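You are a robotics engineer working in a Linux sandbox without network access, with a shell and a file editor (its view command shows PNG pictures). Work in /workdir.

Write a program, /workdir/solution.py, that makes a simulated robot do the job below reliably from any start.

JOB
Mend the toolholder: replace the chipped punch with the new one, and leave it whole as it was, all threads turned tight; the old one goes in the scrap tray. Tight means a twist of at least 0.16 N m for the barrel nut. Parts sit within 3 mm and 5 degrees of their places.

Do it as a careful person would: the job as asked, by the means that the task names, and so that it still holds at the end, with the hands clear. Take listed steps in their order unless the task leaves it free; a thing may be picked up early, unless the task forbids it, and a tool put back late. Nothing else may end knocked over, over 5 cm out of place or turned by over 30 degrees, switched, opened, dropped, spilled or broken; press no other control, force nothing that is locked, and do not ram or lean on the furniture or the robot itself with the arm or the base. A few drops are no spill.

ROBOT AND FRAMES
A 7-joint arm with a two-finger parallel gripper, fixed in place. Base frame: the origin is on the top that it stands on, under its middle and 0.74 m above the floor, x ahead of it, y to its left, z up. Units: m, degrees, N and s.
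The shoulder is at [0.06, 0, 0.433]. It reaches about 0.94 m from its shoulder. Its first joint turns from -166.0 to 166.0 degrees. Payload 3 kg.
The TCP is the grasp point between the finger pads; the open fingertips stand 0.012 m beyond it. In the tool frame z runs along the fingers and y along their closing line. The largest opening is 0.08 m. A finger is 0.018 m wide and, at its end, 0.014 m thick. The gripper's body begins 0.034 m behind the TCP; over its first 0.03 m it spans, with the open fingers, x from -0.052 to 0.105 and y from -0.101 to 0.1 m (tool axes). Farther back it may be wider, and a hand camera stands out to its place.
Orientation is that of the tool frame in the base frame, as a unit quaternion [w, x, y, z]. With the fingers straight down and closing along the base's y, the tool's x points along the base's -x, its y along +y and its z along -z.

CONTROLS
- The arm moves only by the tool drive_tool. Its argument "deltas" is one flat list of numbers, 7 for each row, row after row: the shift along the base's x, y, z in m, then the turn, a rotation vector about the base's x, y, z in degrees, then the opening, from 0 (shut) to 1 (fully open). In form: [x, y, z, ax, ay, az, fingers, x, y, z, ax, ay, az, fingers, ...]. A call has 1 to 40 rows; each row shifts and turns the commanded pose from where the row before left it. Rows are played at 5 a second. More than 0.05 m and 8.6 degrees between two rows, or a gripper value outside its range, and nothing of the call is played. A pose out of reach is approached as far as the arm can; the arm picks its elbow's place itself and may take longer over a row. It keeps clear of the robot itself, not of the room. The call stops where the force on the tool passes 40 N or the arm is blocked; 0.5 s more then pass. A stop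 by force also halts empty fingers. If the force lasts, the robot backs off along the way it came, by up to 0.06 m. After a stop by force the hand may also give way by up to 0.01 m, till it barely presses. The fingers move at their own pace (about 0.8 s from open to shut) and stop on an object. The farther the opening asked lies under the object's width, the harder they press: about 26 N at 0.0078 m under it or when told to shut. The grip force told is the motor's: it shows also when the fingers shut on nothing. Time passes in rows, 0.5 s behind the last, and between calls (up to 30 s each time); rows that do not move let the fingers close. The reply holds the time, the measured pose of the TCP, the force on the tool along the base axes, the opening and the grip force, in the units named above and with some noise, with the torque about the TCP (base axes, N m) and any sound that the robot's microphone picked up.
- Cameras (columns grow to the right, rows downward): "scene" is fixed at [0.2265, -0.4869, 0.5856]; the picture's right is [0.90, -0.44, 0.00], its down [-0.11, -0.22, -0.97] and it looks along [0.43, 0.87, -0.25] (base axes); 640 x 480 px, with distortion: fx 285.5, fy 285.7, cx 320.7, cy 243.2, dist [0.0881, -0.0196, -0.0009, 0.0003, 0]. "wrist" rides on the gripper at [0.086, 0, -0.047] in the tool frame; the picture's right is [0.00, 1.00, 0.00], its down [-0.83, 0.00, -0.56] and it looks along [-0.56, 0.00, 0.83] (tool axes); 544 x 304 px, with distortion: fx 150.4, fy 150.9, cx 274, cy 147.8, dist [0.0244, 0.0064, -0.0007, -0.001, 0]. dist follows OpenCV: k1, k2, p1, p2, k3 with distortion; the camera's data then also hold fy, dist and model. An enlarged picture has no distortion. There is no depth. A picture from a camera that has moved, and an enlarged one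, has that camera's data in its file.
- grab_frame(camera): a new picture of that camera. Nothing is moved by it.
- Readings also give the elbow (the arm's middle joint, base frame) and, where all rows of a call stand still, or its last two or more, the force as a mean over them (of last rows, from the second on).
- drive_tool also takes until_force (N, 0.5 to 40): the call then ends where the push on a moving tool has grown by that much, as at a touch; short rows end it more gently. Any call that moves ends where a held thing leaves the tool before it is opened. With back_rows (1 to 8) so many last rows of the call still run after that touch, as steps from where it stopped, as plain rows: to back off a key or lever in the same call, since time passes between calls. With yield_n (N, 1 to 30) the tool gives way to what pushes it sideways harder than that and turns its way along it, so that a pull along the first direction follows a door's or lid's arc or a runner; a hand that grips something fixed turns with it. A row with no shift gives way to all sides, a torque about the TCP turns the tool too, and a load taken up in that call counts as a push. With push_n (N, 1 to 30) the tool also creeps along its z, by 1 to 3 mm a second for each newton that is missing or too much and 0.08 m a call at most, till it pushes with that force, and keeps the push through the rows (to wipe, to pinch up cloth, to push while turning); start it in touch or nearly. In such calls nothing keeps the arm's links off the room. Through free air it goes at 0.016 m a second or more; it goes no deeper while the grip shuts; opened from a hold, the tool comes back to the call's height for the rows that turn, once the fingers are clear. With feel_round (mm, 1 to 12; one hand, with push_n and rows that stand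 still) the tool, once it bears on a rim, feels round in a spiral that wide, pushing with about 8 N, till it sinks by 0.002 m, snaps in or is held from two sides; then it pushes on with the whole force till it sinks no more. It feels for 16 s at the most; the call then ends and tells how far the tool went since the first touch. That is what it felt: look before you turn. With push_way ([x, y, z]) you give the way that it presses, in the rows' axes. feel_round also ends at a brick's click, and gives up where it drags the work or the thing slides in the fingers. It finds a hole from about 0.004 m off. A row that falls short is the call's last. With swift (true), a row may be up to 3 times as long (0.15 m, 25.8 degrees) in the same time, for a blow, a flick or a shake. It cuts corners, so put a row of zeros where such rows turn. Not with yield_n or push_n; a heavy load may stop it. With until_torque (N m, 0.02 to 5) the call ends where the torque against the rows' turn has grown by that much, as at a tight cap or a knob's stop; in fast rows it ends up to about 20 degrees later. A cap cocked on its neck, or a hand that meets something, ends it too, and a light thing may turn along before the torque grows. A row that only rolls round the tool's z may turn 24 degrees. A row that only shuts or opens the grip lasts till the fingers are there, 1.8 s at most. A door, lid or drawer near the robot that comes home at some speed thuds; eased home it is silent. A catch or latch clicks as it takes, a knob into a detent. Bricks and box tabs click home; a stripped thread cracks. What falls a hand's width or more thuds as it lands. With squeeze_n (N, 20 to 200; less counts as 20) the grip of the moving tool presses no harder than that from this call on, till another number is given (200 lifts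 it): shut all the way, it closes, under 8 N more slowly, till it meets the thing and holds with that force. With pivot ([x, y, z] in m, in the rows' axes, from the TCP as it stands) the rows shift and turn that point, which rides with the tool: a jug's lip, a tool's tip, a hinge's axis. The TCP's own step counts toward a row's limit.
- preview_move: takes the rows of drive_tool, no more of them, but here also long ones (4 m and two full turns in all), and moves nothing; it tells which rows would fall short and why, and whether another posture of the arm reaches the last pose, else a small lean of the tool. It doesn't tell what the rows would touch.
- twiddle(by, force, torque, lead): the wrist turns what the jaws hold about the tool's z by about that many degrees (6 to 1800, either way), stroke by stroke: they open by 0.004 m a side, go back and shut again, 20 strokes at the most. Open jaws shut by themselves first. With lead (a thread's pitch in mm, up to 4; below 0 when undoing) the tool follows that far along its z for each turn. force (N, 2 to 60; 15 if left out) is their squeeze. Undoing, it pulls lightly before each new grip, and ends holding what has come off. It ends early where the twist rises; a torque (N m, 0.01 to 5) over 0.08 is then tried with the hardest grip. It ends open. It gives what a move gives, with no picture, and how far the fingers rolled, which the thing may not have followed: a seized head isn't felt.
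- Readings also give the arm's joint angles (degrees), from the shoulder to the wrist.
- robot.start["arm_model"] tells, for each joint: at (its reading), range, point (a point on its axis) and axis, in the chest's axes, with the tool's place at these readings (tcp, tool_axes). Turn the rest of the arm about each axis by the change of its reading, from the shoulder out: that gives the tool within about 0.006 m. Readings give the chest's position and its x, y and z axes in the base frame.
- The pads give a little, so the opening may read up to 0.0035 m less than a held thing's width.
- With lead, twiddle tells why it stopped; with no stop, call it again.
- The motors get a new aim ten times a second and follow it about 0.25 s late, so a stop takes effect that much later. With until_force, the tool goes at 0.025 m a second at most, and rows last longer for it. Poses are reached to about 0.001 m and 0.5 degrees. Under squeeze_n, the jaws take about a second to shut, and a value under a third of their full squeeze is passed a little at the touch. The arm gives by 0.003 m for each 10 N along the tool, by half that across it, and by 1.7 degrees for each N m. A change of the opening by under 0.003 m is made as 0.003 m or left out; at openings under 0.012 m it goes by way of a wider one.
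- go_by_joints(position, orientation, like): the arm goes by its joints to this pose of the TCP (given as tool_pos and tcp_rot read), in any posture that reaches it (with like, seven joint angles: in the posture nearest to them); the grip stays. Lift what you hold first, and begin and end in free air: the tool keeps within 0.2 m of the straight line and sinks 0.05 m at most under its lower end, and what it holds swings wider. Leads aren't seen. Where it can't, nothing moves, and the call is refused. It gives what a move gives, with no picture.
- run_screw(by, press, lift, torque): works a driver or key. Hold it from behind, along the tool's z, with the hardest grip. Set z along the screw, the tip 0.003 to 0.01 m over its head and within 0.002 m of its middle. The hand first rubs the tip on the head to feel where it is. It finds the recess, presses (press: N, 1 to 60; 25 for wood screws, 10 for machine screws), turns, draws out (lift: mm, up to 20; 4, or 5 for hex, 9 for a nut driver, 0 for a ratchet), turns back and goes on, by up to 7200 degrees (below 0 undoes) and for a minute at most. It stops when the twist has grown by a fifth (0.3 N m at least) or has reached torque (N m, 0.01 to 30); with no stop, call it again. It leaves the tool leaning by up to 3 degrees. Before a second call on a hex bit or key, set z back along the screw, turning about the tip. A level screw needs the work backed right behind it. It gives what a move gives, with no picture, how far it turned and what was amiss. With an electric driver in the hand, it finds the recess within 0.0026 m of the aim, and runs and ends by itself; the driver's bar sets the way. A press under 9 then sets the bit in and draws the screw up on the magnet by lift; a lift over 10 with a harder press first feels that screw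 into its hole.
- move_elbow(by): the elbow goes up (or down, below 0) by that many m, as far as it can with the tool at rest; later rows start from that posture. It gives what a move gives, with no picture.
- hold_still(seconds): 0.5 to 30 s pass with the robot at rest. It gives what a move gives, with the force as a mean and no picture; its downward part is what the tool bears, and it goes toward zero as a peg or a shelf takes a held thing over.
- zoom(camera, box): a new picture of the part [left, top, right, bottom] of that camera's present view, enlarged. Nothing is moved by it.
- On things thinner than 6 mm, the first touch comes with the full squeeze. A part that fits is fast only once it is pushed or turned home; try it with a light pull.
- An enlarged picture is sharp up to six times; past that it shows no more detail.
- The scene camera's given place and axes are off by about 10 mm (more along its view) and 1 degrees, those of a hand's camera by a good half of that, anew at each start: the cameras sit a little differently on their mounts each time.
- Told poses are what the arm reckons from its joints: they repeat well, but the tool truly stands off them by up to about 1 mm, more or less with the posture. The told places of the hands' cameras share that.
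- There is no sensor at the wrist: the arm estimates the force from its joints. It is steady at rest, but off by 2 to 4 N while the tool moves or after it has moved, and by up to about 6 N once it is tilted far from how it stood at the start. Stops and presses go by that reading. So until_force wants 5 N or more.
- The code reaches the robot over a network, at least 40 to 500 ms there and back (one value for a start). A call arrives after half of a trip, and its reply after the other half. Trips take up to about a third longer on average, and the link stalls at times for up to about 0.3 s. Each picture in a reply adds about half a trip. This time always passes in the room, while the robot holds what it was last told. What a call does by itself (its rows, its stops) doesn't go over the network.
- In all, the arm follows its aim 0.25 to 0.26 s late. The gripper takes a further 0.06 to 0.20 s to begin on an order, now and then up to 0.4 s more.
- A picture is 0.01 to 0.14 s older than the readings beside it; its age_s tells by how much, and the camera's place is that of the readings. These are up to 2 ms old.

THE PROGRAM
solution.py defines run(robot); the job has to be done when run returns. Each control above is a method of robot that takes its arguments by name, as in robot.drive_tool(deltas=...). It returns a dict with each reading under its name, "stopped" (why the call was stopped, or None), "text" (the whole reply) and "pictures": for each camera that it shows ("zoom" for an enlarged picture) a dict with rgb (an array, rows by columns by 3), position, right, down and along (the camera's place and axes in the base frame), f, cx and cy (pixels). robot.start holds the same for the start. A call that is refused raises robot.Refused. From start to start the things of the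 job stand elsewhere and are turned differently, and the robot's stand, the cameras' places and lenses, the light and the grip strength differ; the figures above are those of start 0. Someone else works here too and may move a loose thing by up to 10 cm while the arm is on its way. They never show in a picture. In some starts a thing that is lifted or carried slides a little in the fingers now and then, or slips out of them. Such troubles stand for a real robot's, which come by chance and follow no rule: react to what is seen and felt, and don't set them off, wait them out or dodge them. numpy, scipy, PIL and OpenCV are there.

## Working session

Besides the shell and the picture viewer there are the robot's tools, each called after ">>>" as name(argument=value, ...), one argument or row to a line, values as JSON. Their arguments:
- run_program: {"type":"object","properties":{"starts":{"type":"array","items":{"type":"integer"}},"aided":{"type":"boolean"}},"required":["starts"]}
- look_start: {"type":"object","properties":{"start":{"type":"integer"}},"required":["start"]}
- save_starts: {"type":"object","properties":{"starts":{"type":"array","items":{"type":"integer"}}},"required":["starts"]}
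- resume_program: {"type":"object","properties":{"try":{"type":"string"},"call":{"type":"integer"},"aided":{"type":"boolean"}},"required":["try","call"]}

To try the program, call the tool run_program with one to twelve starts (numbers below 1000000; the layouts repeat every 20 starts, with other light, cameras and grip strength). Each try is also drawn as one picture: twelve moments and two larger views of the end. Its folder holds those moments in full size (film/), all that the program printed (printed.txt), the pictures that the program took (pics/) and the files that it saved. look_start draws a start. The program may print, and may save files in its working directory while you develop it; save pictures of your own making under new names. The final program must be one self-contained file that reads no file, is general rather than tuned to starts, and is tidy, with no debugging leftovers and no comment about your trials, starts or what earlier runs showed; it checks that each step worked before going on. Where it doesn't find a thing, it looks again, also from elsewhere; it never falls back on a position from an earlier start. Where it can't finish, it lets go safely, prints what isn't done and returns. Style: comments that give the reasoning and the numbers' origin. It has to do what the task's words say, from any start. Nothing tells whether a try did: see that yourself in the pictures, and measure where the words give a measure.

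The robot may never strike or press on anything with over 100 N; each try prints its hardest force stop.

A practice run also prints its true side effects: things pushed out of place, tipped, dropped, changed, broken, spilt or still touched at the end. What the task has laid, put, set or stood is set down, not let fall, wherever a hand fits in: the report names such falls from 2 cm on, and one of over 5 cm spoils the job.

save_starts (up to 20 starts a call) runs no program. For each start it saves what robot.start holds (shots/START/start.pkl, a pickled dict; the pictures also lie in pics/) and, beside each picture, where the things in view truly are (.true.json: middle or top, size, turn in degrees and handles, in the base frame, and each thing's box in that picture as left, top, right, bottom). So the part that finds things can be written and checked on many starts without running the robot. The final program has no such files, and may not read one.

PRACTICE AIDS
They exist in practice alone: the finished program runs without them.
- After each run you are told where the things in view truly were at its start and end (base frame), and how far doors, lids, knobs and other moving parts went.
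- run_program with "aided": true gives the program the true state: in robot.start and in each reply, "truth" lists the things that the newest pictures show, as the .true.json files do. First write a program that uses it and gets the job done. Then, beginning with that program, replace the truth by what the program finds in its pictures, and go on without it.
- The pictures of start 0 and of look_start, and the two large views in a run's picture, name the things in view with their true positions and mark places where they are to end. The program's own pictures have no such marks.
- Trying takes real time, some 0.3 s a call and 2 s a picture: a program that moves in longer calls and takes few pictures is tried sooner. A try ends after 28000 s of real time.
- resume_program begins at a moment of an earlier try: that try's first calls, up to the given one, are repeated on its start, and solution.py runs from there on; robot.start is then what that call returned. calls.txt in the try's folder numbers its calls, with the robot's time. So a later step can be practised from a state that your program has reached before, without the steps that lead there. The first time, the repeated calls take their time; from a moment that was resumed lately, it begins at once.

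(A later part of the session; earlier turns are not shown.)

```bash
cd /workdir && ls && wc -l dev/*.py solution.py && cat build.sh
```

```text
build.sh
cases
dev
dev_v1
mont.py
pics
runs
shots
solution.py
start0
   386 dev/a_core.py
   145 dev/b2_fit.py
   196 dev/b_vision.py
   239 dev/c_things.py
    27 dev/cases.py
   763 dev/d_job.py
    61 dev/dry.py
    16 dev/e1.py
    13 dev/e10.py
    21 dev/e2.py
    32 dev/e3.py
    65 dev/e4.py
    21 dev/e5.py
    71 dev/e6.py
    20 dev/e7.py
    14 dev/e8.py
    21 dev/e9.py
    29 dev/kin.py
    47 dev/lib0.py
    39 dev/off.py
    23 dev/offjob.py
    68 dev/rec.py
  1797 solution.py
  4114 total
cd /workdir; cat dev/a_core.py dev/b_vision.py dev/b2_fit.py dev/c_things.py dev/d_job.py dev/rec.py > solution.py; [ -n "$1" ] && echo "$1" >> solution.py; python3 -m pyflakes solution.py 2>/dev/null | head; python3 -c "import ast;ast.parse(open('solution.py').read())"
```

```bash
cd /workdir && cat dev/a_core.py
```

```text
import contextlib
import functools
import itertools

import cv2
import numpy as np
from scipy import ndimage, optimize
from scipy.spatial.transform import Rotation

MM = 0.001
UP = np.array([0.0, 0.0, 1.0])
FULL_GAP = 0.08
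MAST = np.array([-0.16, 0.165, 0.0])  # of the robot itself: 0.06 m thick and 0.93 m high
PATIENCE = 2000  # seconds before the job is given up; it takes about 450 without a mishap


class Trouble(Exception):
    """A step did not work out."""


class GivenUp(Exception):
    """There is no use in trying again."""


def unit(v):
    return v / np.linalg.norm(v, axis=-1, keepdims=True)


def heading(degrees):
    return np.array([np.cos(np.radians(degrees)), np.sin(np.radians(degrees)), 0.0])


def direction(turn, rise):
    return np.cos(np.radians(rise)) * heading(turn) + np.sin(np.radians(rise)) * UP


def bearing(v):
    return float(np.degrees(np.arctan2(v[1], v[0])))


def wrap(degrees):
    return (degrees + 180.0) % 360.0 - 180.0


def at_height(p, z):
    return np.array([p[0], p[1], z])


def attitude(yaw, tilt=0.0):
    """Tool axes. The hand camera looks towards `yaw`; a positive tilt, about the
    closing line, raises the camera's side and points the fingers to yaw + 180."""
    ahead, s, c = heading(yaw), np.sin(np.radians(tilt)), np.cos(np.radians(tilt))
    return np.column_stack([-c * ahead + s * UP, heading(yaw + 90), -s * ahead - c * UP])


def lean_of(axis, yaw, tilt):
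    """The tilt at which a part, gripped with its axis pointing this way, is upright."""
    x, _, z = axis @ attitude(yaw, tilt)
    return float(np.degrees(np.arctan2(x, -z)))


# ---------------------------------------------------------------- kinematics and room

class Kinematics:
    """The arm as robot.start["arm_model"] describes it."""

    def __init__(self, start):
        model, chest = start["arm_model"], np.array(start["chest position"])
        self.at = np.array(model["at"])
        self.low, self.high = np.array(model["range"]).T
        # Only easy postures are planned: the elbow not far to a side, the wrist not flipped.
        self.low[2], self.high[2], self.low[5] = -50.0, 50.0, 5.0
        self.points = np.array(model["point"]) + chest
        self.axes = unit(np.array(model["axis"]))
        self.tcp = np.array(model["tcp"]) + chest
        self.tool = np.array(model["tool_axes"]).T
        self.shoulder = self.points[1]

    def forward(self, q):
        turns = Rotation.from_rotvec(self.axes * np.radians(q - self.at)[:, None]).as_matrix()
        R, t, points, axes = np.eye(3), np.zeros(3), [], []
        for turn, point, axis in zip(turns, self.points, self.axes):
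            points.append(R @ point + t)
            axes.append(R @ axis)
            t, R = t + R @ (point - turn @ point), R @ turn
        return R @ self.tcp + t, R @ self.tool, np.array(points), np.array(axes)

    def solve(self, p, R, q, rounds=25):
        """Joint angles near q for a pose, and how many degrees they keep from the
        limits (negative if the pose is out of reach)."""
        middle, half = (self.high + self.low) / 2, (self.high - self.low) / 2
        for k in range(rounds):
            p1, R1, points, axes = self.forward(q)
            miss = np.r_[p - p1, 0.3 * Rotation.from_matrix(R @ R1.T).as_rotvec()]
            if k and np.linalg.norm(miss) < 0.5 * MM:
                return q, float(np.min(half - np.abs(q - middle)))
            J = np.r_[np.cross(axes, p1 - points).T, 0.3 * axes.T]
            inverse = J.T @ np.linalg.inv(J @ J.T + 1e-4 * np.eye(6))
            away = -((q - middle) / half) ** 7 * (k < rounds - 6)
            step = inverse @ miss + (np.eye(7) - inverse @ J) @ away
            q = np.clip(q + np.degrees(step * min(1.0, 0.4 / np.abs(step).max())), self.low, self.high)
        return q, -1.0

    def azimuth(self, p):
        return bearing(p - self.shoulder)

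    def posture(self, p, yaw, tilt):
        """The usual elbow-up posture for a pose, reached from the hand pointing down nearby."""
        az = self.azimuth(p)
        q = np.array([az, 40.0, 0.0, 110.0, 0.0, 35.0, 0.0])
        near = at_height(self.shoulder + 0.6 * heading(az), p[2])
        for turned, tilted, out in ((0.5, 0, 0), (1, 0, 0), (1, 0.5, 0), (1, 1, 0.5), (1, 1, 1)):
            q, margin = self.solve(near + out * (p - near), attitude(az + turned * (yaw - az), tilted * tilt), q)
        return q, margin


def hand_boxes(gap):
    """The hand as boxes (middle, half size) in tool axes: the stated measures, with the
    body split into palm, side box and camera as the scene camera shows them."""
    g = gap / 2
    spans = [(-0.009, 0.009, g, g + 0.014, -0.006, 0.012), (-0.009, 0.009, -g - 0.014, -g, -0.006, 0.012),
             (-0.011, 0.011, g + 0.008, g + 0.027, -0.034, -0.006), (-0.011, 0.011, -g - 0.027, -g - 0.008, -0.034, -0.006),
             (-0.020, 0.020, -0.102, 0.102, -0.055, -0.034), (-0.030, 0.030, -0.104, 0.104, -0.145, -0.055),
             (-0.056, -0.028, -0.025, 0.025, -0.090, -0.046), (0.070, 0.096, -0.016, 0.016, -0.072, -0.034),
             (0.090, 0.106, -0.016, 0.016, -0.072, -0.044), (0.025, 0.080, -0.008, 0.008, -0.105, -0.060),
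             (-0.048, 0.048, -0.048, 0.048, -0.310, -0.105)]
    spans = np.array(spans).reshape(-1, 3, 2)
    return spans.mean(2), (spans[:, :, 1] - spans[:, :, 0]) / 2


CORNERS = np.array([[x, y, z] for x in (-1, 1) for y in (-1, 1) for z in (-1, 1)], float)


def fingertip_depth(tilt):
    """How far below the TCP the pads' lowest corner is."""
    return 0.009 * abs(np.sin(np.radians(tilt))) + 0.012 * np.cos(np.radians(tilt))


def box_points(place, length, width, heights, hollow=False):
    """Points 8 mm apart on level rectangles at (x, y, yaw), or only on their outlines."""
    along, across = np.meshgrid(*(np.linspace(-size / 2, size / 2, int(size / 0.008) + 2) for size in (length, width)))
    keep = (np.abs(along) == length / 2) | (np.abs(across) == width / 2) | (not hollow)
    level = at_height(place, 0) + np.outer(along[keep], heading(place[2])) + np.outer(across[keep], heading(place[2] + 90))
    return np.vstack([level + z * UP for z in heights])


def rod_points(foot, axis, radius, length):
    side = unit(np.cross(axis, [0.6, 0.8, 0.01]))
    other = np.cross(axis, side)
    return np.array([foot + h * axis + radius * (np.cos(a) * side + np.sin(a) * other)
                     for h in np.linspace(0, length, int(length / 0.01) + 2) for a in np.arange(12) * np.pi / 6])


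class Room:
    """What stands on the bench, each thing as points on its surface."""

    def __init__(self, kinematics):
        self.kinematics = kinematics
        self.things = {"mast": rod_points(MAST, UP, 0.03, 0.93)[::5]}

    def points(self, skip=()):
        return np.vstack([np.full((1, 3), 9.0)] + [v for k, v in self.things.items() if k not in skip])

    def clearance(self, p, R, gap, skip=(), q=None):
        """Least distance from the hand (with q also the forearm) to the things and the bench."""
        middles, halves = hand_boxes(gap)
        points = self.points(skip)
        local = (points[np.linalg.norm(points - p, axis=1) < 0.4] - p) @ R
        least = 0.1
        if len(local):
            outside = np.abs(local[:, None] - middles) - halves
            least = min(least, np.min(np.linalg.norm(np.maximum(outside, 0), axis=2) + np.minimum(outside.max(2), 0)))
        # The bench's height is known better than the things' places: its room counts threefold.
        least = min(least, 3 * (np.min(((middles[:, None] + halves[:, None] * CORNERS) @ R[2])[2:]) + p[2]))
        if q is not None:
            joints = self.kinematics.forward(q)[2]
            for share in np.linspace(0, 1, 5):
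                link = joints[3] + share * (joints[4] - joints[3])
                least = min(least, np.linalg.norm(points - link, axis=1).min() - 0.08, link[2] - 0.08)
        return float(least)


# ---------------------------------------------------------------- moving

class Hand:
    """Moves the tool. Rows add to the commanded pose, which is not told, so it is reckoned
    here (aim) beside the pose that is wanted (goal, yaw, tilt)."""

    def __init__(self, robot):
        self.robot = robot
        self.kinematics = Kinematics(robot.start)
        self.room = Room(self.kinematics)
        self.read(robot.start)
        self.opening = min(self.gap, FULL_GAP)
        self.deadline = self.reply["clock"] + PATIENCE
        self.failures = []  # places and yaws that the hand did not get to
        self.yaw = self.kinematics.azimuth(self.p) - self.q[6]
        self.stay()

    def read(self, reply):
        w, x, y, z = reply["tcp_rot"]
        self.reply = reply
        self.p, self.R = np.array(reply["tool_pos"]), Rotation.from_quat([x, y, z, w]).as_matrix()
        self.gap, self.q = reply["finger_gap"], np.array(reply["joint angles"])
        self.force, self.moment = np.array(reply["wrist_force"]), np.array(reply["moment"])
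        self.stopped = reply["stopped"] or ("out of reach" if "out of reach" in reply["text"] else None)

    def stay(self, near_yaw=None):
        """Takes the measured pose for both the commanded and the wanted one."""
        near_yaw = self.yaw if near_yaw is None else near_yaw
        self.yaw = near_yaw + wrap(bearing(self.R[:, 1]) - 90 - near_yaw)
        self.tilt = float(np.degrees(np.arctan2(self.R[2, 0], -self.R[2, 2])))
        self.goal, self.aim, self.aim_R = self.p.copy(), self.p.copy(), self.R.copy()

    def rows(self, poses):
        rows, p, R = [], self.aim, self.aim_R
        for p1, yaw, tilt, opening in poses:
            R1 = attitude(yaw, tilt)
            rows += [*(p1 - p), *Rotation.from_matrix(R1 @ R.T).as_rotvec(degrees=True), opening / FULL_GAP]
            p, R = p1, R1
        return [float(v) for v in rows]

    def level(self):
        """Poses are planned with a level closing line; a move by the joints may have ended otherwise."""
        turn = Rotation.from_matrix(attitude(self.yaw, self.tilt) @ self.aim_R.T).as_rotvec(degrees=True)
        count = int(np.linalg.norm(turn) / 5) + 1
        if count > 1:
            self.read(self.robot.drive_tool(deltas=[0.0, 0.0, 0.0, *(turn / count).tolist(), float(self.opening / FULL_GAP)] * count))
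            self.aim, self.aim_R = self.p, self.R

    def play(self, poses, free=True, **options):
        """Runs through poses (place, yaw, tilt, opening), one a row. False if it was stopped.
        In free air the next call makes up for what this one missed; in touch it must not."""
        self.level()
        for first in range(0, len(poses), 40):
            batch = poses[first:first + 40]
            self.read(self.robot.drive_tool(deltas=self.rows(batch), **options))
            p, yaw, tilt, self.opening = batch[-1]
            if self.stopped:
                self.stay(min(batch, key=lambda row: np.linalg.norm(row[0] - self.p)
                              + np.linalg.norm(attitude(*row[1:3]) - self.R))[1])
                if "left the tool" in self.stopped:
                    raise Trouble("a part slipped out of the fingers")
                return False
            self.goal, self.yaw, self.tilt, R, gain = p, yaw, tilt, attitude(yaw, tilt), 0.8 * free
            self.aim = p + gain * (self.p - p)
            self.aim_R = Rotation.from_rotvec(gain * Rotation.from_matrix(self.R @ R.T).as_rotvec()).as_matrix() @ R
        return True

    def leg(self, start, end, step=0.035, opening=None):
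        """Rows for a straight leg between (place, yaw, tilt) poses, easing in and out."""
        a, b = np.r_[start[0], start[1:]], np.r_[end[0], end[1:]]
        need = max(np.linalg.norm((b - a)[:3]) / step, np.hypot(*(b - a)[3:]) / 7.5)
        speeds = np.ones(int(np.ceil(need))) if need <= 2 else np.r_[0.35, 0.7, np.ones(int(np.ceil(need - 2))), 0.7, 0.35]
        shares = np.cumsum(speeds) / speeds.sum() if len(speeds) else [1.0]
        opening = self.opening if opening is None else opening
        return [(v[:3], v[3], v[4], opening) for v in (a + s * (b - a) for s in shares)]

    def pose(self):
        return self.goal, self.yaw, self.tilt

    def move(self, p=None, yaw=None, tilt=None, opening=None, step=0.035, **options):
        end = (self.goal if p is None else p, self.yaw if yaw is None else yaw, self.tilt if tilt is None else tilt)
        return self.play(self.leg(self.pose(), end, step, opening), **options)

    def fingers(self, opening, **options):
        return self.play([(*self.pose(), opening)], **options)

    def route_clearance(self, stops, gap):
        q, least = self.q, 0.1
        for start, end in zip(stops, stops[1:]):
            for p, yaw, tilt, _ in self.leg(start, end)[::2] + [(*end, 0)]:
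                R = attitude(yaw, tilt)
                q = self.kinematics.solve(p, R, q, 10)[0]
                least = min(least, self.room.clearance(p, R, gap, q=q))
        return least

    def routes(self, start, end, gap):
        """Ways between two poses that keep clear of things, the plain and roomy ones first:
        turning on the way, or at some place, or with the hand pointing down meanwhile."""
        middle = (start[0] + end[0]) / 2
        inward = -0.1 * heading(self.kinematics.azimuth(middle)) + 0.05 * UP
        ways, narrow = [[]], []
        for via in (middle, start[0], end[0], middle + inward, at_height(middle + inward, 0.34)):
            ways.append([(via, *start[1:]), (via, *end[1:])])
            ways.append([(via, start[1], 0.0), (via, end[1], 0.0)])
        for way in ways:
            stops = [start, *way, end]
            room = self.route_clearance(stops, gap)
            if room > 0.02:
                yield stops
            elif room > 0.003:
                narrow.append((room, stops))
        yield from (stops for _, stops in sorted(narrow, key=lambda way: -way[0]))

    def travel(self, p, yaw, tilt, height, opening=None):
        """Straight up to the height, across, and straight down to the pose, by a way that the
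        arm's own preview finds in reach."""
        if self.reply["clock"] > self.deadline:
            raise GivenUp("too many mishaps")
        height = max(height, p[2])
        for again in (False, True):
            if again or abs(self.q[2]) > 70 or self.q[5] < -10:
                self.unwind()
            start, end = (at_height(self.goal, max(height, self.goal[2])), self.yaw, self.tilt), (at_height(p, height), yaw, tilt)
            for route in self.routes(start, end, self.gap if opening is None else opening):
                stops, poses = [self.pose(), *route, (p, yaw, tilt)], []
                for k, (a, b) in enumerate(zip(stops, stops[1:])):
                    if np.linalg.norm(a[0] - b[0]) > 1e-5 or a[1:] != b[1:]:
                        poses += self.leg(a, b, opening=opening if k else None)
                # A last row at rest lets the arm settle for the picture that follows.
                poses.append((p, yaw, tilt, self.opening if opening is None else opening))
                sample = poses[::-(len(poses) // 40 + 1)][::-1]
                if "fall short" not in self.robot.preview_move(deltas=self.rows(sample))["text"]:
                    if self.play(poses):
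                        return
                    self.failures.append((p, yaw))
                    raise Trouble("the arm was stopped on its way (%s)" % self.stopped)
                note("preview refuses", len(route), self.q, p, yaw, tilt)
        self.failures.append((p, yaw))
        raise Trouble("no free way for the hand")

    def by_joints(self, q, pose=None):
        """Goes to a posture, or to a pose in the posture nearest to it. False if that is refused or stopped."""
        p, R = pose or self.kinematics.forward(q)[:2]
        x, y, z, w = Rotation.from_matrix(R).as_quat().tolist()
        try:
            self.read(self.robot.go_by_joints(position=p.tolist(), orientation=[w, x, y, z], like=q.tolist()))
        except self.robot.Refused:
            note("by joints refused", q)
            return False
        note("by joints", self.q, self.stopped)
        self.stay(self.kinematics.azimuth(self.p) - self.q[6])
        return not self.stopped

    def unwind(self):
        """Goes by the joints to an easy posture, high above everything on the bench."""
        note("UNWIND", self.q)
        kinematics, height = self.kinematics, 0.42
        if self.goal[2] < height - MM:
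            self.move(at_height(self.goal, height))
        az = kinematics.azimuth(self.p)
        home = np.clip(az, -85, 85)
        easy = kinematics.posture(at_height(kinematics.shoulder + 0.5 * heading(home), height), home + 45, 0)[0]
        if not self.by_joints(easy) and self.reply["elbow"][0] < MAST[0] + 0.06:
            # The forearm is caught behind the mast. It swings on, away from the wall behind the
            # bench, is raised upright, and comes down again before the robot.
            away = at_height(kinematics.shoulder + 0.5 * heading(az + 60), height), attitude(self.yaw + 60)
            if self.by_joints(self.q + [60, 0, 0, 0, 0, 0, 0], away):
                all(self.by_joints(q * [1, 0, 1, 0, 1, 0, 1] + [0, 0, 0, 15, 0, 60, 0]) for q in (self.q, easy))
        # What is refused at one go is mostly taken in stages.
        for _ in range(6):
            if np.abs(easy - self.q).max() < 25 or not any(self.by_joints(self.q + share * (easy - self.q)) for share in (1, 0.5, 0.25)):
                break

    def best_attitude(self, places, tilts, gap, skip=(), yaws=range(0, 360, 10)):
        """Yaw and tilt for the TCP, whose place (or None) is a function of both: the first of the
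        tilts that leaves 12 mm of room within easy reach, else the roomiest. Returns (room, yaw,
        tilt), or None. Poor reach and earlier failures are taken off the room."""
        best = None
        for rank, tilt in enumerate(tilts):
            options = []
            for turn in yaws:
                p, R = places(turn, tilt), attitude(turn, tilt)
                # The leaflet leans, so the way down may be narrower than its end.
                room = 0.0 if p is None else min(self.room.clearance(at_height(p, z), R, gap, skip)
                                                 for z in np.arange(p[2], max(p[2], 0.15) + 0.02, 0.04))
                if room > 0.002:
                    # The last joint spans -119 to 209 degrees from the arm's azimuth; a tilt eases it.
                    az = self.kinematics.azimuth(p)
                    yaw = float(az + 5 + wrap(turn - az - 5))
                    failed = sum(abs(yaw - other) < 25 and np.hypot(*(p - q)[:2]) < 0.012 for q, other in self.failures)
                    if yaw > az - 95 - 1.1 * max(tilt, 0):
                        options.append((min(room, 0.025), 0.015 * failed + 0.0005 * rank + 1e-5 * abs(yaw - self.yaw), yaw, p))
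            for room, loss, yaw, p in sorted(options, key=lambda option: option[1] - option[0]):
                if best and room - loss <= best[0]:
                    break
                q, margin = self.kinematics.posture(p, yaw, tilt)
                room = min(room, self.room.clearance(p, attitude(yaw, tilt), gap, skip, q))
                # Each degree less than 20 from a joint's limit weighs like a millimetre less room.
                loss += MM * max(20 - margin, 0)
                if margin > 3 and room > 0.002 and (not best or room - loss > best[0]):
                    best = (room - loss, yaw, tilt)
            if best and best[0] + 0.0005 * rank > 0.012:
                break
        return best
```

```bash
cd /workdir && cat dev/b_vision.py dev/b2_fit.py
```

```text
# ---------------------------------------------------------------- seeing

FAINT = 0.12  # slope of View.ink per pixel that grain alone seldom reaches


class View:
    """One picture of the hand camera, colour balanced, with the pose it was taken from."""

    def __init__(self, picture, eye, tool):
        self.eye, (self.tool_p, self.tool_R, self.gap) = eye, tool
        self.told_p, self.told_R = self.tool_p + self.tool_R @ eye.seat_p, self.tool_R @ eye.seat_R
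        self.focal = np.array([picture["f"], picture.get("fy", picture["f"])])
        self.centre = np.array([picture["cx"], picture["cy"]])
        self.dist = picture.get("dist")
        self.rgb = picture["rgb"].astype(np.float32) / eye.cast
        self.size = np.array(self.rgb.shape[1::-1])
        logs = np.log(cv2.GaussianBlur(self.rgb, (0, 0), 0.9) + 4)
        # Brightness, two ratios of colours that shade leaves alone, and brightness over the mat's.
        tone = np.dstack([logs[..., 1], logs[..., 0] - logs[..., 1], logs[..., 2] - logs[..., 1]])
        mat = tone[is_mat(tone), 0]
        self.tone = np.dstack([tone, tone[..., 0] - np.median(mat if len(mat) else tone[..., 0])])
        # Square roots of the colours have about the same grain in light and dark parts.
        self.ink = cv2.GaussianBlur(np.sqrt(self.rgb + 4), (0, 0), 0.9)
        self.fields = {}

    def directions(self, blur):
        """Direction of the edges as (cos, sin) of twice the angle, fading where they are faint."""
        if blur not in self.fields:
            if blur:
                self.fields[blur] = cv2.GaussianBlur(self.directions(0), (0, 0), blur)
            else:
                gy, gx = np.gradient(self.ink, axis=(0, 1))
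                xx, yy, xy = (gx * gx).sum(2), (gy * gy).sum(2), (gx * gy).sum(2)
                self.fields[blur] = np.dstack([xx - yy, 2 * xy]) / (xx + yy + (2 * FAINT) ** 2)[..., None]
        return self.fields[blur]

    def camera(self, mount=None):
        mount = self.eye.mount if mount is None else mount
        return self.told_p + self.told_R @ mount[:3], self.told_R @ Rotation.from_rotvec(mount[3:]).as_matrix()

    def project(self, points, mount=None):
        c, C = self.camera(mount)
        d = (points - c) @ C
        xy = np.clip(d[..., :2] / np.maximum(d[..., 2:], 1e-3), -4, 4)
        if self.dist is not None:
            k1, k2, p1, p2, _ = self.dist
            x, y, r2 = xy[..., 0], xy[..., 1], np.sum(xy * xy, -1)
            grow = 1 + k1 * r2 + k2 * r2 * r2
            xy = np.stack([x * grow + 2 * p1 * x * y + p2 * (r2 + 2 * x * x), y * grow + p1 * (r2 + 2 * y * y) + 2 * p2 * x * y], -1)
        return self.centre + self.focal * xy

    def sees(self, points, margin=2):
        """Which points lie in the picture and not behind a finger."""
        uv = self.project(points)
        seen = np.all((uv > margin) & (uv < self.size - 1 - margin), -1)
        eye = (self.camera()[0] - self.tool_p) @ self.tool_R
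        rays = (points - self.tool_p) @ self.tool_R - eye
        rays = np.where(np.abs(rays) < 1e-9, 1e-9, rays)
        for middle, half in list(zip(*hand_boxes(self.gap)))[:5]:
            a, b = ((middle + s * (half + self.eye.doubt) - eye) / rays for s in (-1, 1))
            enter, leave = np.minimum(a, b).max(-1), np.maximum(a, b).min(-1)
            seen &= ~((enter < leave) & (enter < 1) & (leave > 0))
        return seen

    def sample(self, image, uv):
        flat = uv.reshape(-1, 2).astype(np.float32)
        padded = np.resize(flat, (-(-len(flat) // 1000), 1000, 2))
        values = cv2.remap(image, padded, None, cv2.INTER_LINEAR, borderMode=cv2.BORDER_REPLICATE)
        return values.reshape(-1, *image.shape[2:])[:len(flat)].reshape(*uv.shape[:-1], *image.shape[2:])

    def tones(self, points):
        """Tone at these points, NaN where they are not seen."""
        return np.where(self.sees(points)[..., None], self.sample(self.tone, self.project(points)), np.nan)


class Eye:
    """The hand camera: takes pictures and knows its colour cast and its error of mounting."""

    def __init__(self, robot, hand):
        self.robot, self.hand = robot, hand
        self.mount = np.zeros(6)
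        self.doubt = 0.008
        # The first picture's lowest quarter shows walls, floor and fingers, all grey.
        picture = robot.start["pictures"]["wrist"]
        low = cv2.blur(picture["rgb"].astype(np.float32), (3, 3))[picture["rgb"].shape[0] * 3 // 4:].reshape(-1, 3)
        low = low[(low.max(1) < 245) & (low.min(1) > 40)]
        self.cast = np.median(low / low[:, 1:2], axis=0).astype(np.float32)
        # All places are reckoned from the tool's told pose, so that its error cancels.
        self.seat_p = (picture["position"] - hand.p) @ hand.R
        self.seat_R = Rotation.from_matrix(hand.R.T @ np.column_stack([picture[k] for k in ("right", "down", "along")])).as_matrix()
        self.first = View(picture, self, self.tool())

    def tool(self):
        return self.hand.p, self.hand.R, self.hand.gap

    def look(self, box=None):
        if box is None:
            return View(self.robot.grab_frame(camera="wrist")["pictures"]["wrist"], self, self.tool())
        return View(self.robot.zoom(camera="wrist", box=[int(v) for v in box])["pictures"]["zoom"], self, self.tool())

    def look_at(self, points, border=0.006):
        """An enlarged picture that just holds these points."""
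        first = self.first
        as_at_first = first.tool_p + ((np.array(points) - self.hand.p) @ self.hand.R) @ first.tool_R.T
        uv = first.project((as_at_first[:, None] + border * CORNERS).reshape(-1, 3))
        middle = (uv.max(0) + uv.min(0)) / 2
        half = first.size / 2 * np.clip(np.max(np.ptp(uv, axis=0) / first.size), 1 / 6, 0.98)
        middle = np.clip(middle, half, first.size - 1 - half)
        return self.look(np.r_[middle - half, middle + half])


# Colour classes, as ranges of log(R/G) and log(B/G). Typical values: mat (-0.07, 0.10),
# wood (0.20, -0.30), tray (0.95, -0.13), brass and yellow paint under -0.7 in blue.

def is_mat(tone):
    return (tone[..., 2] - tone[..., 1] > 0.09) & (tone[..., 2] > 0.035) & (tone[..., 0] > np.log(40))


def is_wood(tone):
    return (tone[..., 1] > 0.1) & (tone[..., 1] < 0.5) & (tone[..., 2] < -0.17) & (tone[..., 2] > -0.7)


def is_bare(tone):
    return is_mat(tone) | is_wood(tone)


def is_red(tone):
    return (tone[..., 1] > 0.55) & (tone[..., 2] > -0.45)


def is_far_from_red(tone):
    return tone[..., 1] < 0.35


def is_yellowish(tone):
    """A highlight is no yellower than wood, but brighter."""
    return (tone[..., 2] < -0.1) & ~is_red(tone) & ((tone[..., 1] - tone[..., 2] > 0.72) | (tone[..., 3] > 0.5))


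def is_steel(tone):
    """Where it mirrors the mat, steel has the mat's colour but not its brightness."""
    grey = (np.abs(tone[..., 1]) < 0.25) & (np.abs(tone[..., 2]) < 0.35)
    return grey & ~is_wood(tone) & ~(is_mat(tone) & (np.abs(tone[..., 3]) < 0.5))


def is_white(tone):
    return (np.abs(tone[..., 1]) < 0.07) & (np.abs(tone[..., 2] - tone[..., 1]) < 0.08) & (tone[..., 0] > np.log(70))


def ground_grid(middle, half, cell, z=0.0):
    steps = np.arange(-half, half + cell / 2, cell)
    x, y = np.meshgrid(middle[0] + steps, middle[1] + steps, indexing="ij")
    return np.dstack([x, y, np.full_like(x, z)])


def share_of_views(views, points, test):
    """For each point: the share of the views that see it in which it passes the test."""
    tones = np.array([v.tones(points) for v in views])
    return test(tones).sum(0) / np.maximum(np.isfinite(tones[..., 0]).sum(0), 1)


def largest_patch(mask):
    labels, count = ndimage.label(mask)
    return labels == 1 + np.argmax(np.bincount(labels.ravel())[1:]) if count else mask


def hull(mask):
    corners = cv2.convexHull(np.argwhere(mask)[:, ::-1].astype(np.int32))
    return cv2.fillConvexPoly(np.zeros(mask.shape, np.uint8), corners, 1) > 0


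def peaks(score, spacing, count):
    """Indices of the highest local maxima, best first."""
    tops = np.argwhere((score == ndimage.maximum_filter(score, spacing)) & np.isfinite(score))
    return [tuple(k) for k in tops[np.argsort(-score[tuple(tops.T)], kind="stable")[:count]]]


def best_template(layer, grid, template, half, yaws):
    """Where and how turned a template, a function of (along, across) that gives weights,
    fits a layer of the ground grid best. Returns (score, place, yaw)."""
    cell = grid[1, 0, 0] - grid[0, 0, 0]
    near = ground_grid((0, 0), cell * np.ceil(half / cell), cell)
    best = (-np.inf, None, None)
    for yaw in yaws:
        weights = template(near @ heading(yaw), near @ heading(yaw + 90))
        score = cv2.filter2D(layer.astype(np.float32), -1, weights.astype(np.float32), borderType=cv2.BORDER_CONSTANT)
        k = np.unravel_index(np.argmax(score), score.shape)
        if score[k] > best[0]:
            best = (float(score[k]), at_height(grid[k], 0), float(yaw))
    return best


def spread(mask):
    return mask / mask.sum()


class Shape:
    """A thing's edges, in mm: a turned profile of (radius, height) from the foot up, the rims
    of bores, and closed outlines through corners (x, y, z). Hidden corners of the profile
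    show no edge."""

    def __init__(self, profile=(), rims=(), outlines=(), hidden=(), bore=0.0):
        self.profile = profile = np.array(profile, float).reshape(-1, 2) * MM
        self.rims = [tuple(v) for k, v in enumerate(profile) if k not in hidden] + [(r * MM, z * MM) for r, z in rims]
        self.bore = bore * MM
        self.rims += [(self.bore, 0.0)] * (bore > 0)
        self.drums = [(min(a[0], b[0]), a[1], b[1]) for a, b in zip(profile, profile[1:]) if b[1] > a[1]]
        self.sides = [(a[0], a[1], b[1]) for a, b in zip(profile, profile[1:]) if b[1] > a[1] + MM and a[0] == b[0]]
        self.lines = [(a * MM, b * MM) for corners in outlines for a, b in zip(np.array(corners), np.roll(corners, 1, 0))]
        self.radius, self.height = profile.max(0) if len(profile) else (0.0, 0.0)

    def edges(self, eye, spacing):
        """Points and tangents of the edges that an eye at this place (own axes) can see."""
        points, tangents = [], []
        for r, z in self.rims:
            a = np.linspace(0, 2 * np.pi, max(16, int(2 * np.pi * r / spacing)), endpoint=False)
            points.append(np.column_stack([r * np.cos(a), r * np.sin(a), np.full_like(a, z)]))
            tangents.append(np.column_stack([-np.sin(a), np.cos(a), 0 * a]))
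        lines = list(self.lines)
        for r, z0, z1 in self.sides:
            if np.hypot(*eye[:2]) > r:
                for sign in (-1, 1):
                    touch = r * heading(bearing(eye) + sign * np.degrees(np.arccos(r / np.hypot(*eye[:2]))))
                    lines.append((touch + z0 * UP, touch + z1 * UP))
        for a, b in lines:
            count = max(1, int(np.linalg.norm(b - a) / spacing))
            points.append(a + (np.arange(count)[:, None] + 0.5) / count * (b - a))
            tangents.append(np.tile(unit(b - a), (count, 1)))
        points, tangents = np.vstack(points), np.vstack(tangents)
        rays = eye - points
        rays[np.abs(rays[:, 2]) < 1e-6, 2] = 1e-6
        nearest = -np.sum(points[:, :2] * rays[:, :2], 1) / np.sum(rays[:, :2] ** 2, 1)
        free = np.ones(len(points), bool)
        for r, z0, z1 in self.drums:
            a, b = ((z - points[:, 2]) / rays[:, 2] for z in (z0, z1))
            enter, leave = np.maximum(np.minimum(a, b), 0), np.maximum(a, b)
            closest = points[:, :2] + np.clip(nearest, enter, leave)[:, None] * rays[:, :2]
            bore = (np.linalg.norm(points[:, :2], axis=1) < r - MM) & (points[:, 2] > z1 - 1.3 * MM) & (rays[:, 2] > 0)
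            free &= (leave - enter < 1e-4) | bore | (np.linalg.norm(closest, axis=1) > r - 0.05 * MM)
        if self.bore:
            at_top = points[:, :2] + ((self.height - points[:, 2]) / rays[:, 2])[:, None] * rays[:, :2]
            free |= np.maximum(np.linalg.norm(points[:, :2], axis=1), np.linalg.norm(at_top, axis=1)) < self.bore + 0.05 * MM
        return points[free], tangents[free]


def frame(axis, yaw=None):
    """Axes of a thing whose own z lies along `axis` and whose own x points about to `yaw`."""
    side = unit(np.cross(axis, heading(bearing(axis) + 90 if yaw is None else yaw)))
    return np.column_stack([np.cross(side, axis), side, axis])


def visible_edges(view, shape, origin, axes, pixels=4.0, mount=None):
    """Edge points (own axes) about so many pixels apart, and their normals in the picture."""
    eye = (view.camera(mount)[0] - origin) @ axes
    spacing = pixels * np.linalg.norm(eye - shape.height / 2 * UP) / view.focal[0]
    local, tangents = shape.edges(eye, spacing)
    points = origin + local @ axes.T
    along = view.project(points + 1e-4 * tangents @ axes.T, mount) - view.project(points, mount)
    keep = view.sees(points) & (np.linalg.norm(along, axis=1) > 1e-6)
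    return local[keep], unit(along[keep])[:, ::-1] * [1, -1]


def edge_match(view, shape, origins, axes, blur=0.0, pixels=5.0):
    """For neighbouring origins: how well the picture's edges run along the shape's, from 0
    for chance to 1. Direction counts, not contrast, so light and background matter little."""
    origins = np.atleast_2d(origins)
    local, normals = visible_edges(view, shape, origins.mean(0), axes, pixels)
    if len(local) < 12:
        return np.zeros(len(origins))
    doubled = np.column_stack([normals[:, 0] ** 2 - normals[:, 1] ** 2, 2 * normals[:, 0] * normals[:, 1]])
    found = view.sample(view.directions(blur), view.project(origins[:, None] + local @ axes.T))
    return np.einsum("onk,nk->o", found, doubled) / len(local)


def nearest_edges(view, shape, origin, axes, reach, mount=None):
    """For each visible edge point of the shape, the picture's best edge within reach (pixels):
    the point, its normal, how far along that the edge lies, and its clearness (0 for none)."""
    local, normals = visible_edges(view, shape, origin, axes, 3.0, mount)
    if len(local) < 4:
        return local, normals, np.zeros(len(local)), np.zeros(len(local))
    steps = np.arange(-reach - 1.5, reach + 1.6, 0.5)
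    uv = view.project(origin + local @ axes.T, mount)
    profile = view.sample(view.ink, uv[:, None] + steps[:, None] * normals[:, None])
    slope = np.linalg.norm(profile[:, 2:] - profile[:, :-2], axis=2)
    left, mid, right = slope[:, :-2], slope[:, 1:-1], slope[:, 2:]
    worth = np.sqrt(mid) * np.exp(-(steps[2:-2] / reach) ** 2) * ((mid >= left) & (mid > right) & (mid > FAINT))
    k, rows = worth.argmax(1), np.arange(len(uv))
    left, mid, right = left[rows, k], mid[rows, k], right[rows, k]
    shift = steps[2:-2][k] + np.clip(0.25 * (left - right) / np.minimum(left - 2 * mid + right, -1e-6), -0.5, 0.5)
    return local, normals, shift, mid / (mid + 2 * FAINT) * (worth[rows, k] > 0)


def edge_support(view, shape, origin, axes):
    """Share of the shape's edges that lie on a clear edge of the picture to within a pixel."""
    _, _, shift, clearness = nearest_edges(view, shape, origin, axes, 2)
    return float(np.mean(clearness * np.exp(-(shift / 1.2) ** 2))) if len(shift) >= 12 else 0.0


def fit_edges(sights, guess, leeway, reaches=(5, 3, 2)):
    """Least squares fit of shapes to pictures. A sight is (view, shape, place), where place
    gives origin, axes and camera mount for the parameters; leeway is their prior spread.
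    Edges are sought within each of the reaches (pixels) in turn."""
    guess, leeway = np.array(guess, float), np.array(leeway, float)
    x = np.zeros(len(guess))
    for reach in reaches:
        pairs = []
        for view, shape, place in sights:
            origin, axes, mount = place(guess + x * leeway)
            local, normals, shift, clearness = nearest_edges(view, shape, origin, axes, reach, mount)
            goal = np.sum(view.project(origin + local @ axes.T, mount) * normals, 1) + shift
            pairs.append((view, place, *(v[clearness > 0] for v in (local, normals, goal, clearness))))
        if sum(len(p[2]) for p in pairs) < 12:
            return guess

        def misses(x):
            out = []
            for view, place, local, normals, goal, _ in pairs:
                origin, axes, mount = place(guess + x * leeway)
                out.append(np.sum(view.project(origin + local @ axes.T, mount) * normals, 1) - goal)
            return np.concatenate(out)

        # Neighbouring edge points err alike, so each counts only a tenth against the prior.
        trust = 0.1 * np.concatenate([p[5] for p in pairs])
        for _ in range(4):
            miss = misses(x)
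            J = np.column_stack([(misses(x + 1e-3 * e) - miss) / 1e-3 for e in np.eye(len(x))])
            weighted = J.T * (trust / (1 + (miss / (0.35 * reach)) ** 2))
            x = x - np.linalg.solve(weighted @ J + np.eye(len(x)), weighted @ miss + x)
    return guess + x * leeway


def best_fit(view, shape, place, guesses, leeway, expected=None):
    """The fit with the most support, from several guesses: neighbouring edges are easily taken
    for each other. A fit loses up to 0.1 of its support by being far from what is expected."""
    def worth(x):
        off = 0.0 if expected is None else np.linalg.norm((x - expected) / leeway)
        return edge_support(view, shape, *place(x)[:2]) - 0.1 * min(off / 3, 1) ** 2

    return max((fit_edges([(view, shape, place)], guess, leeway, (8, 5, 3, 2)) for guess in guesses), key=worth)
```

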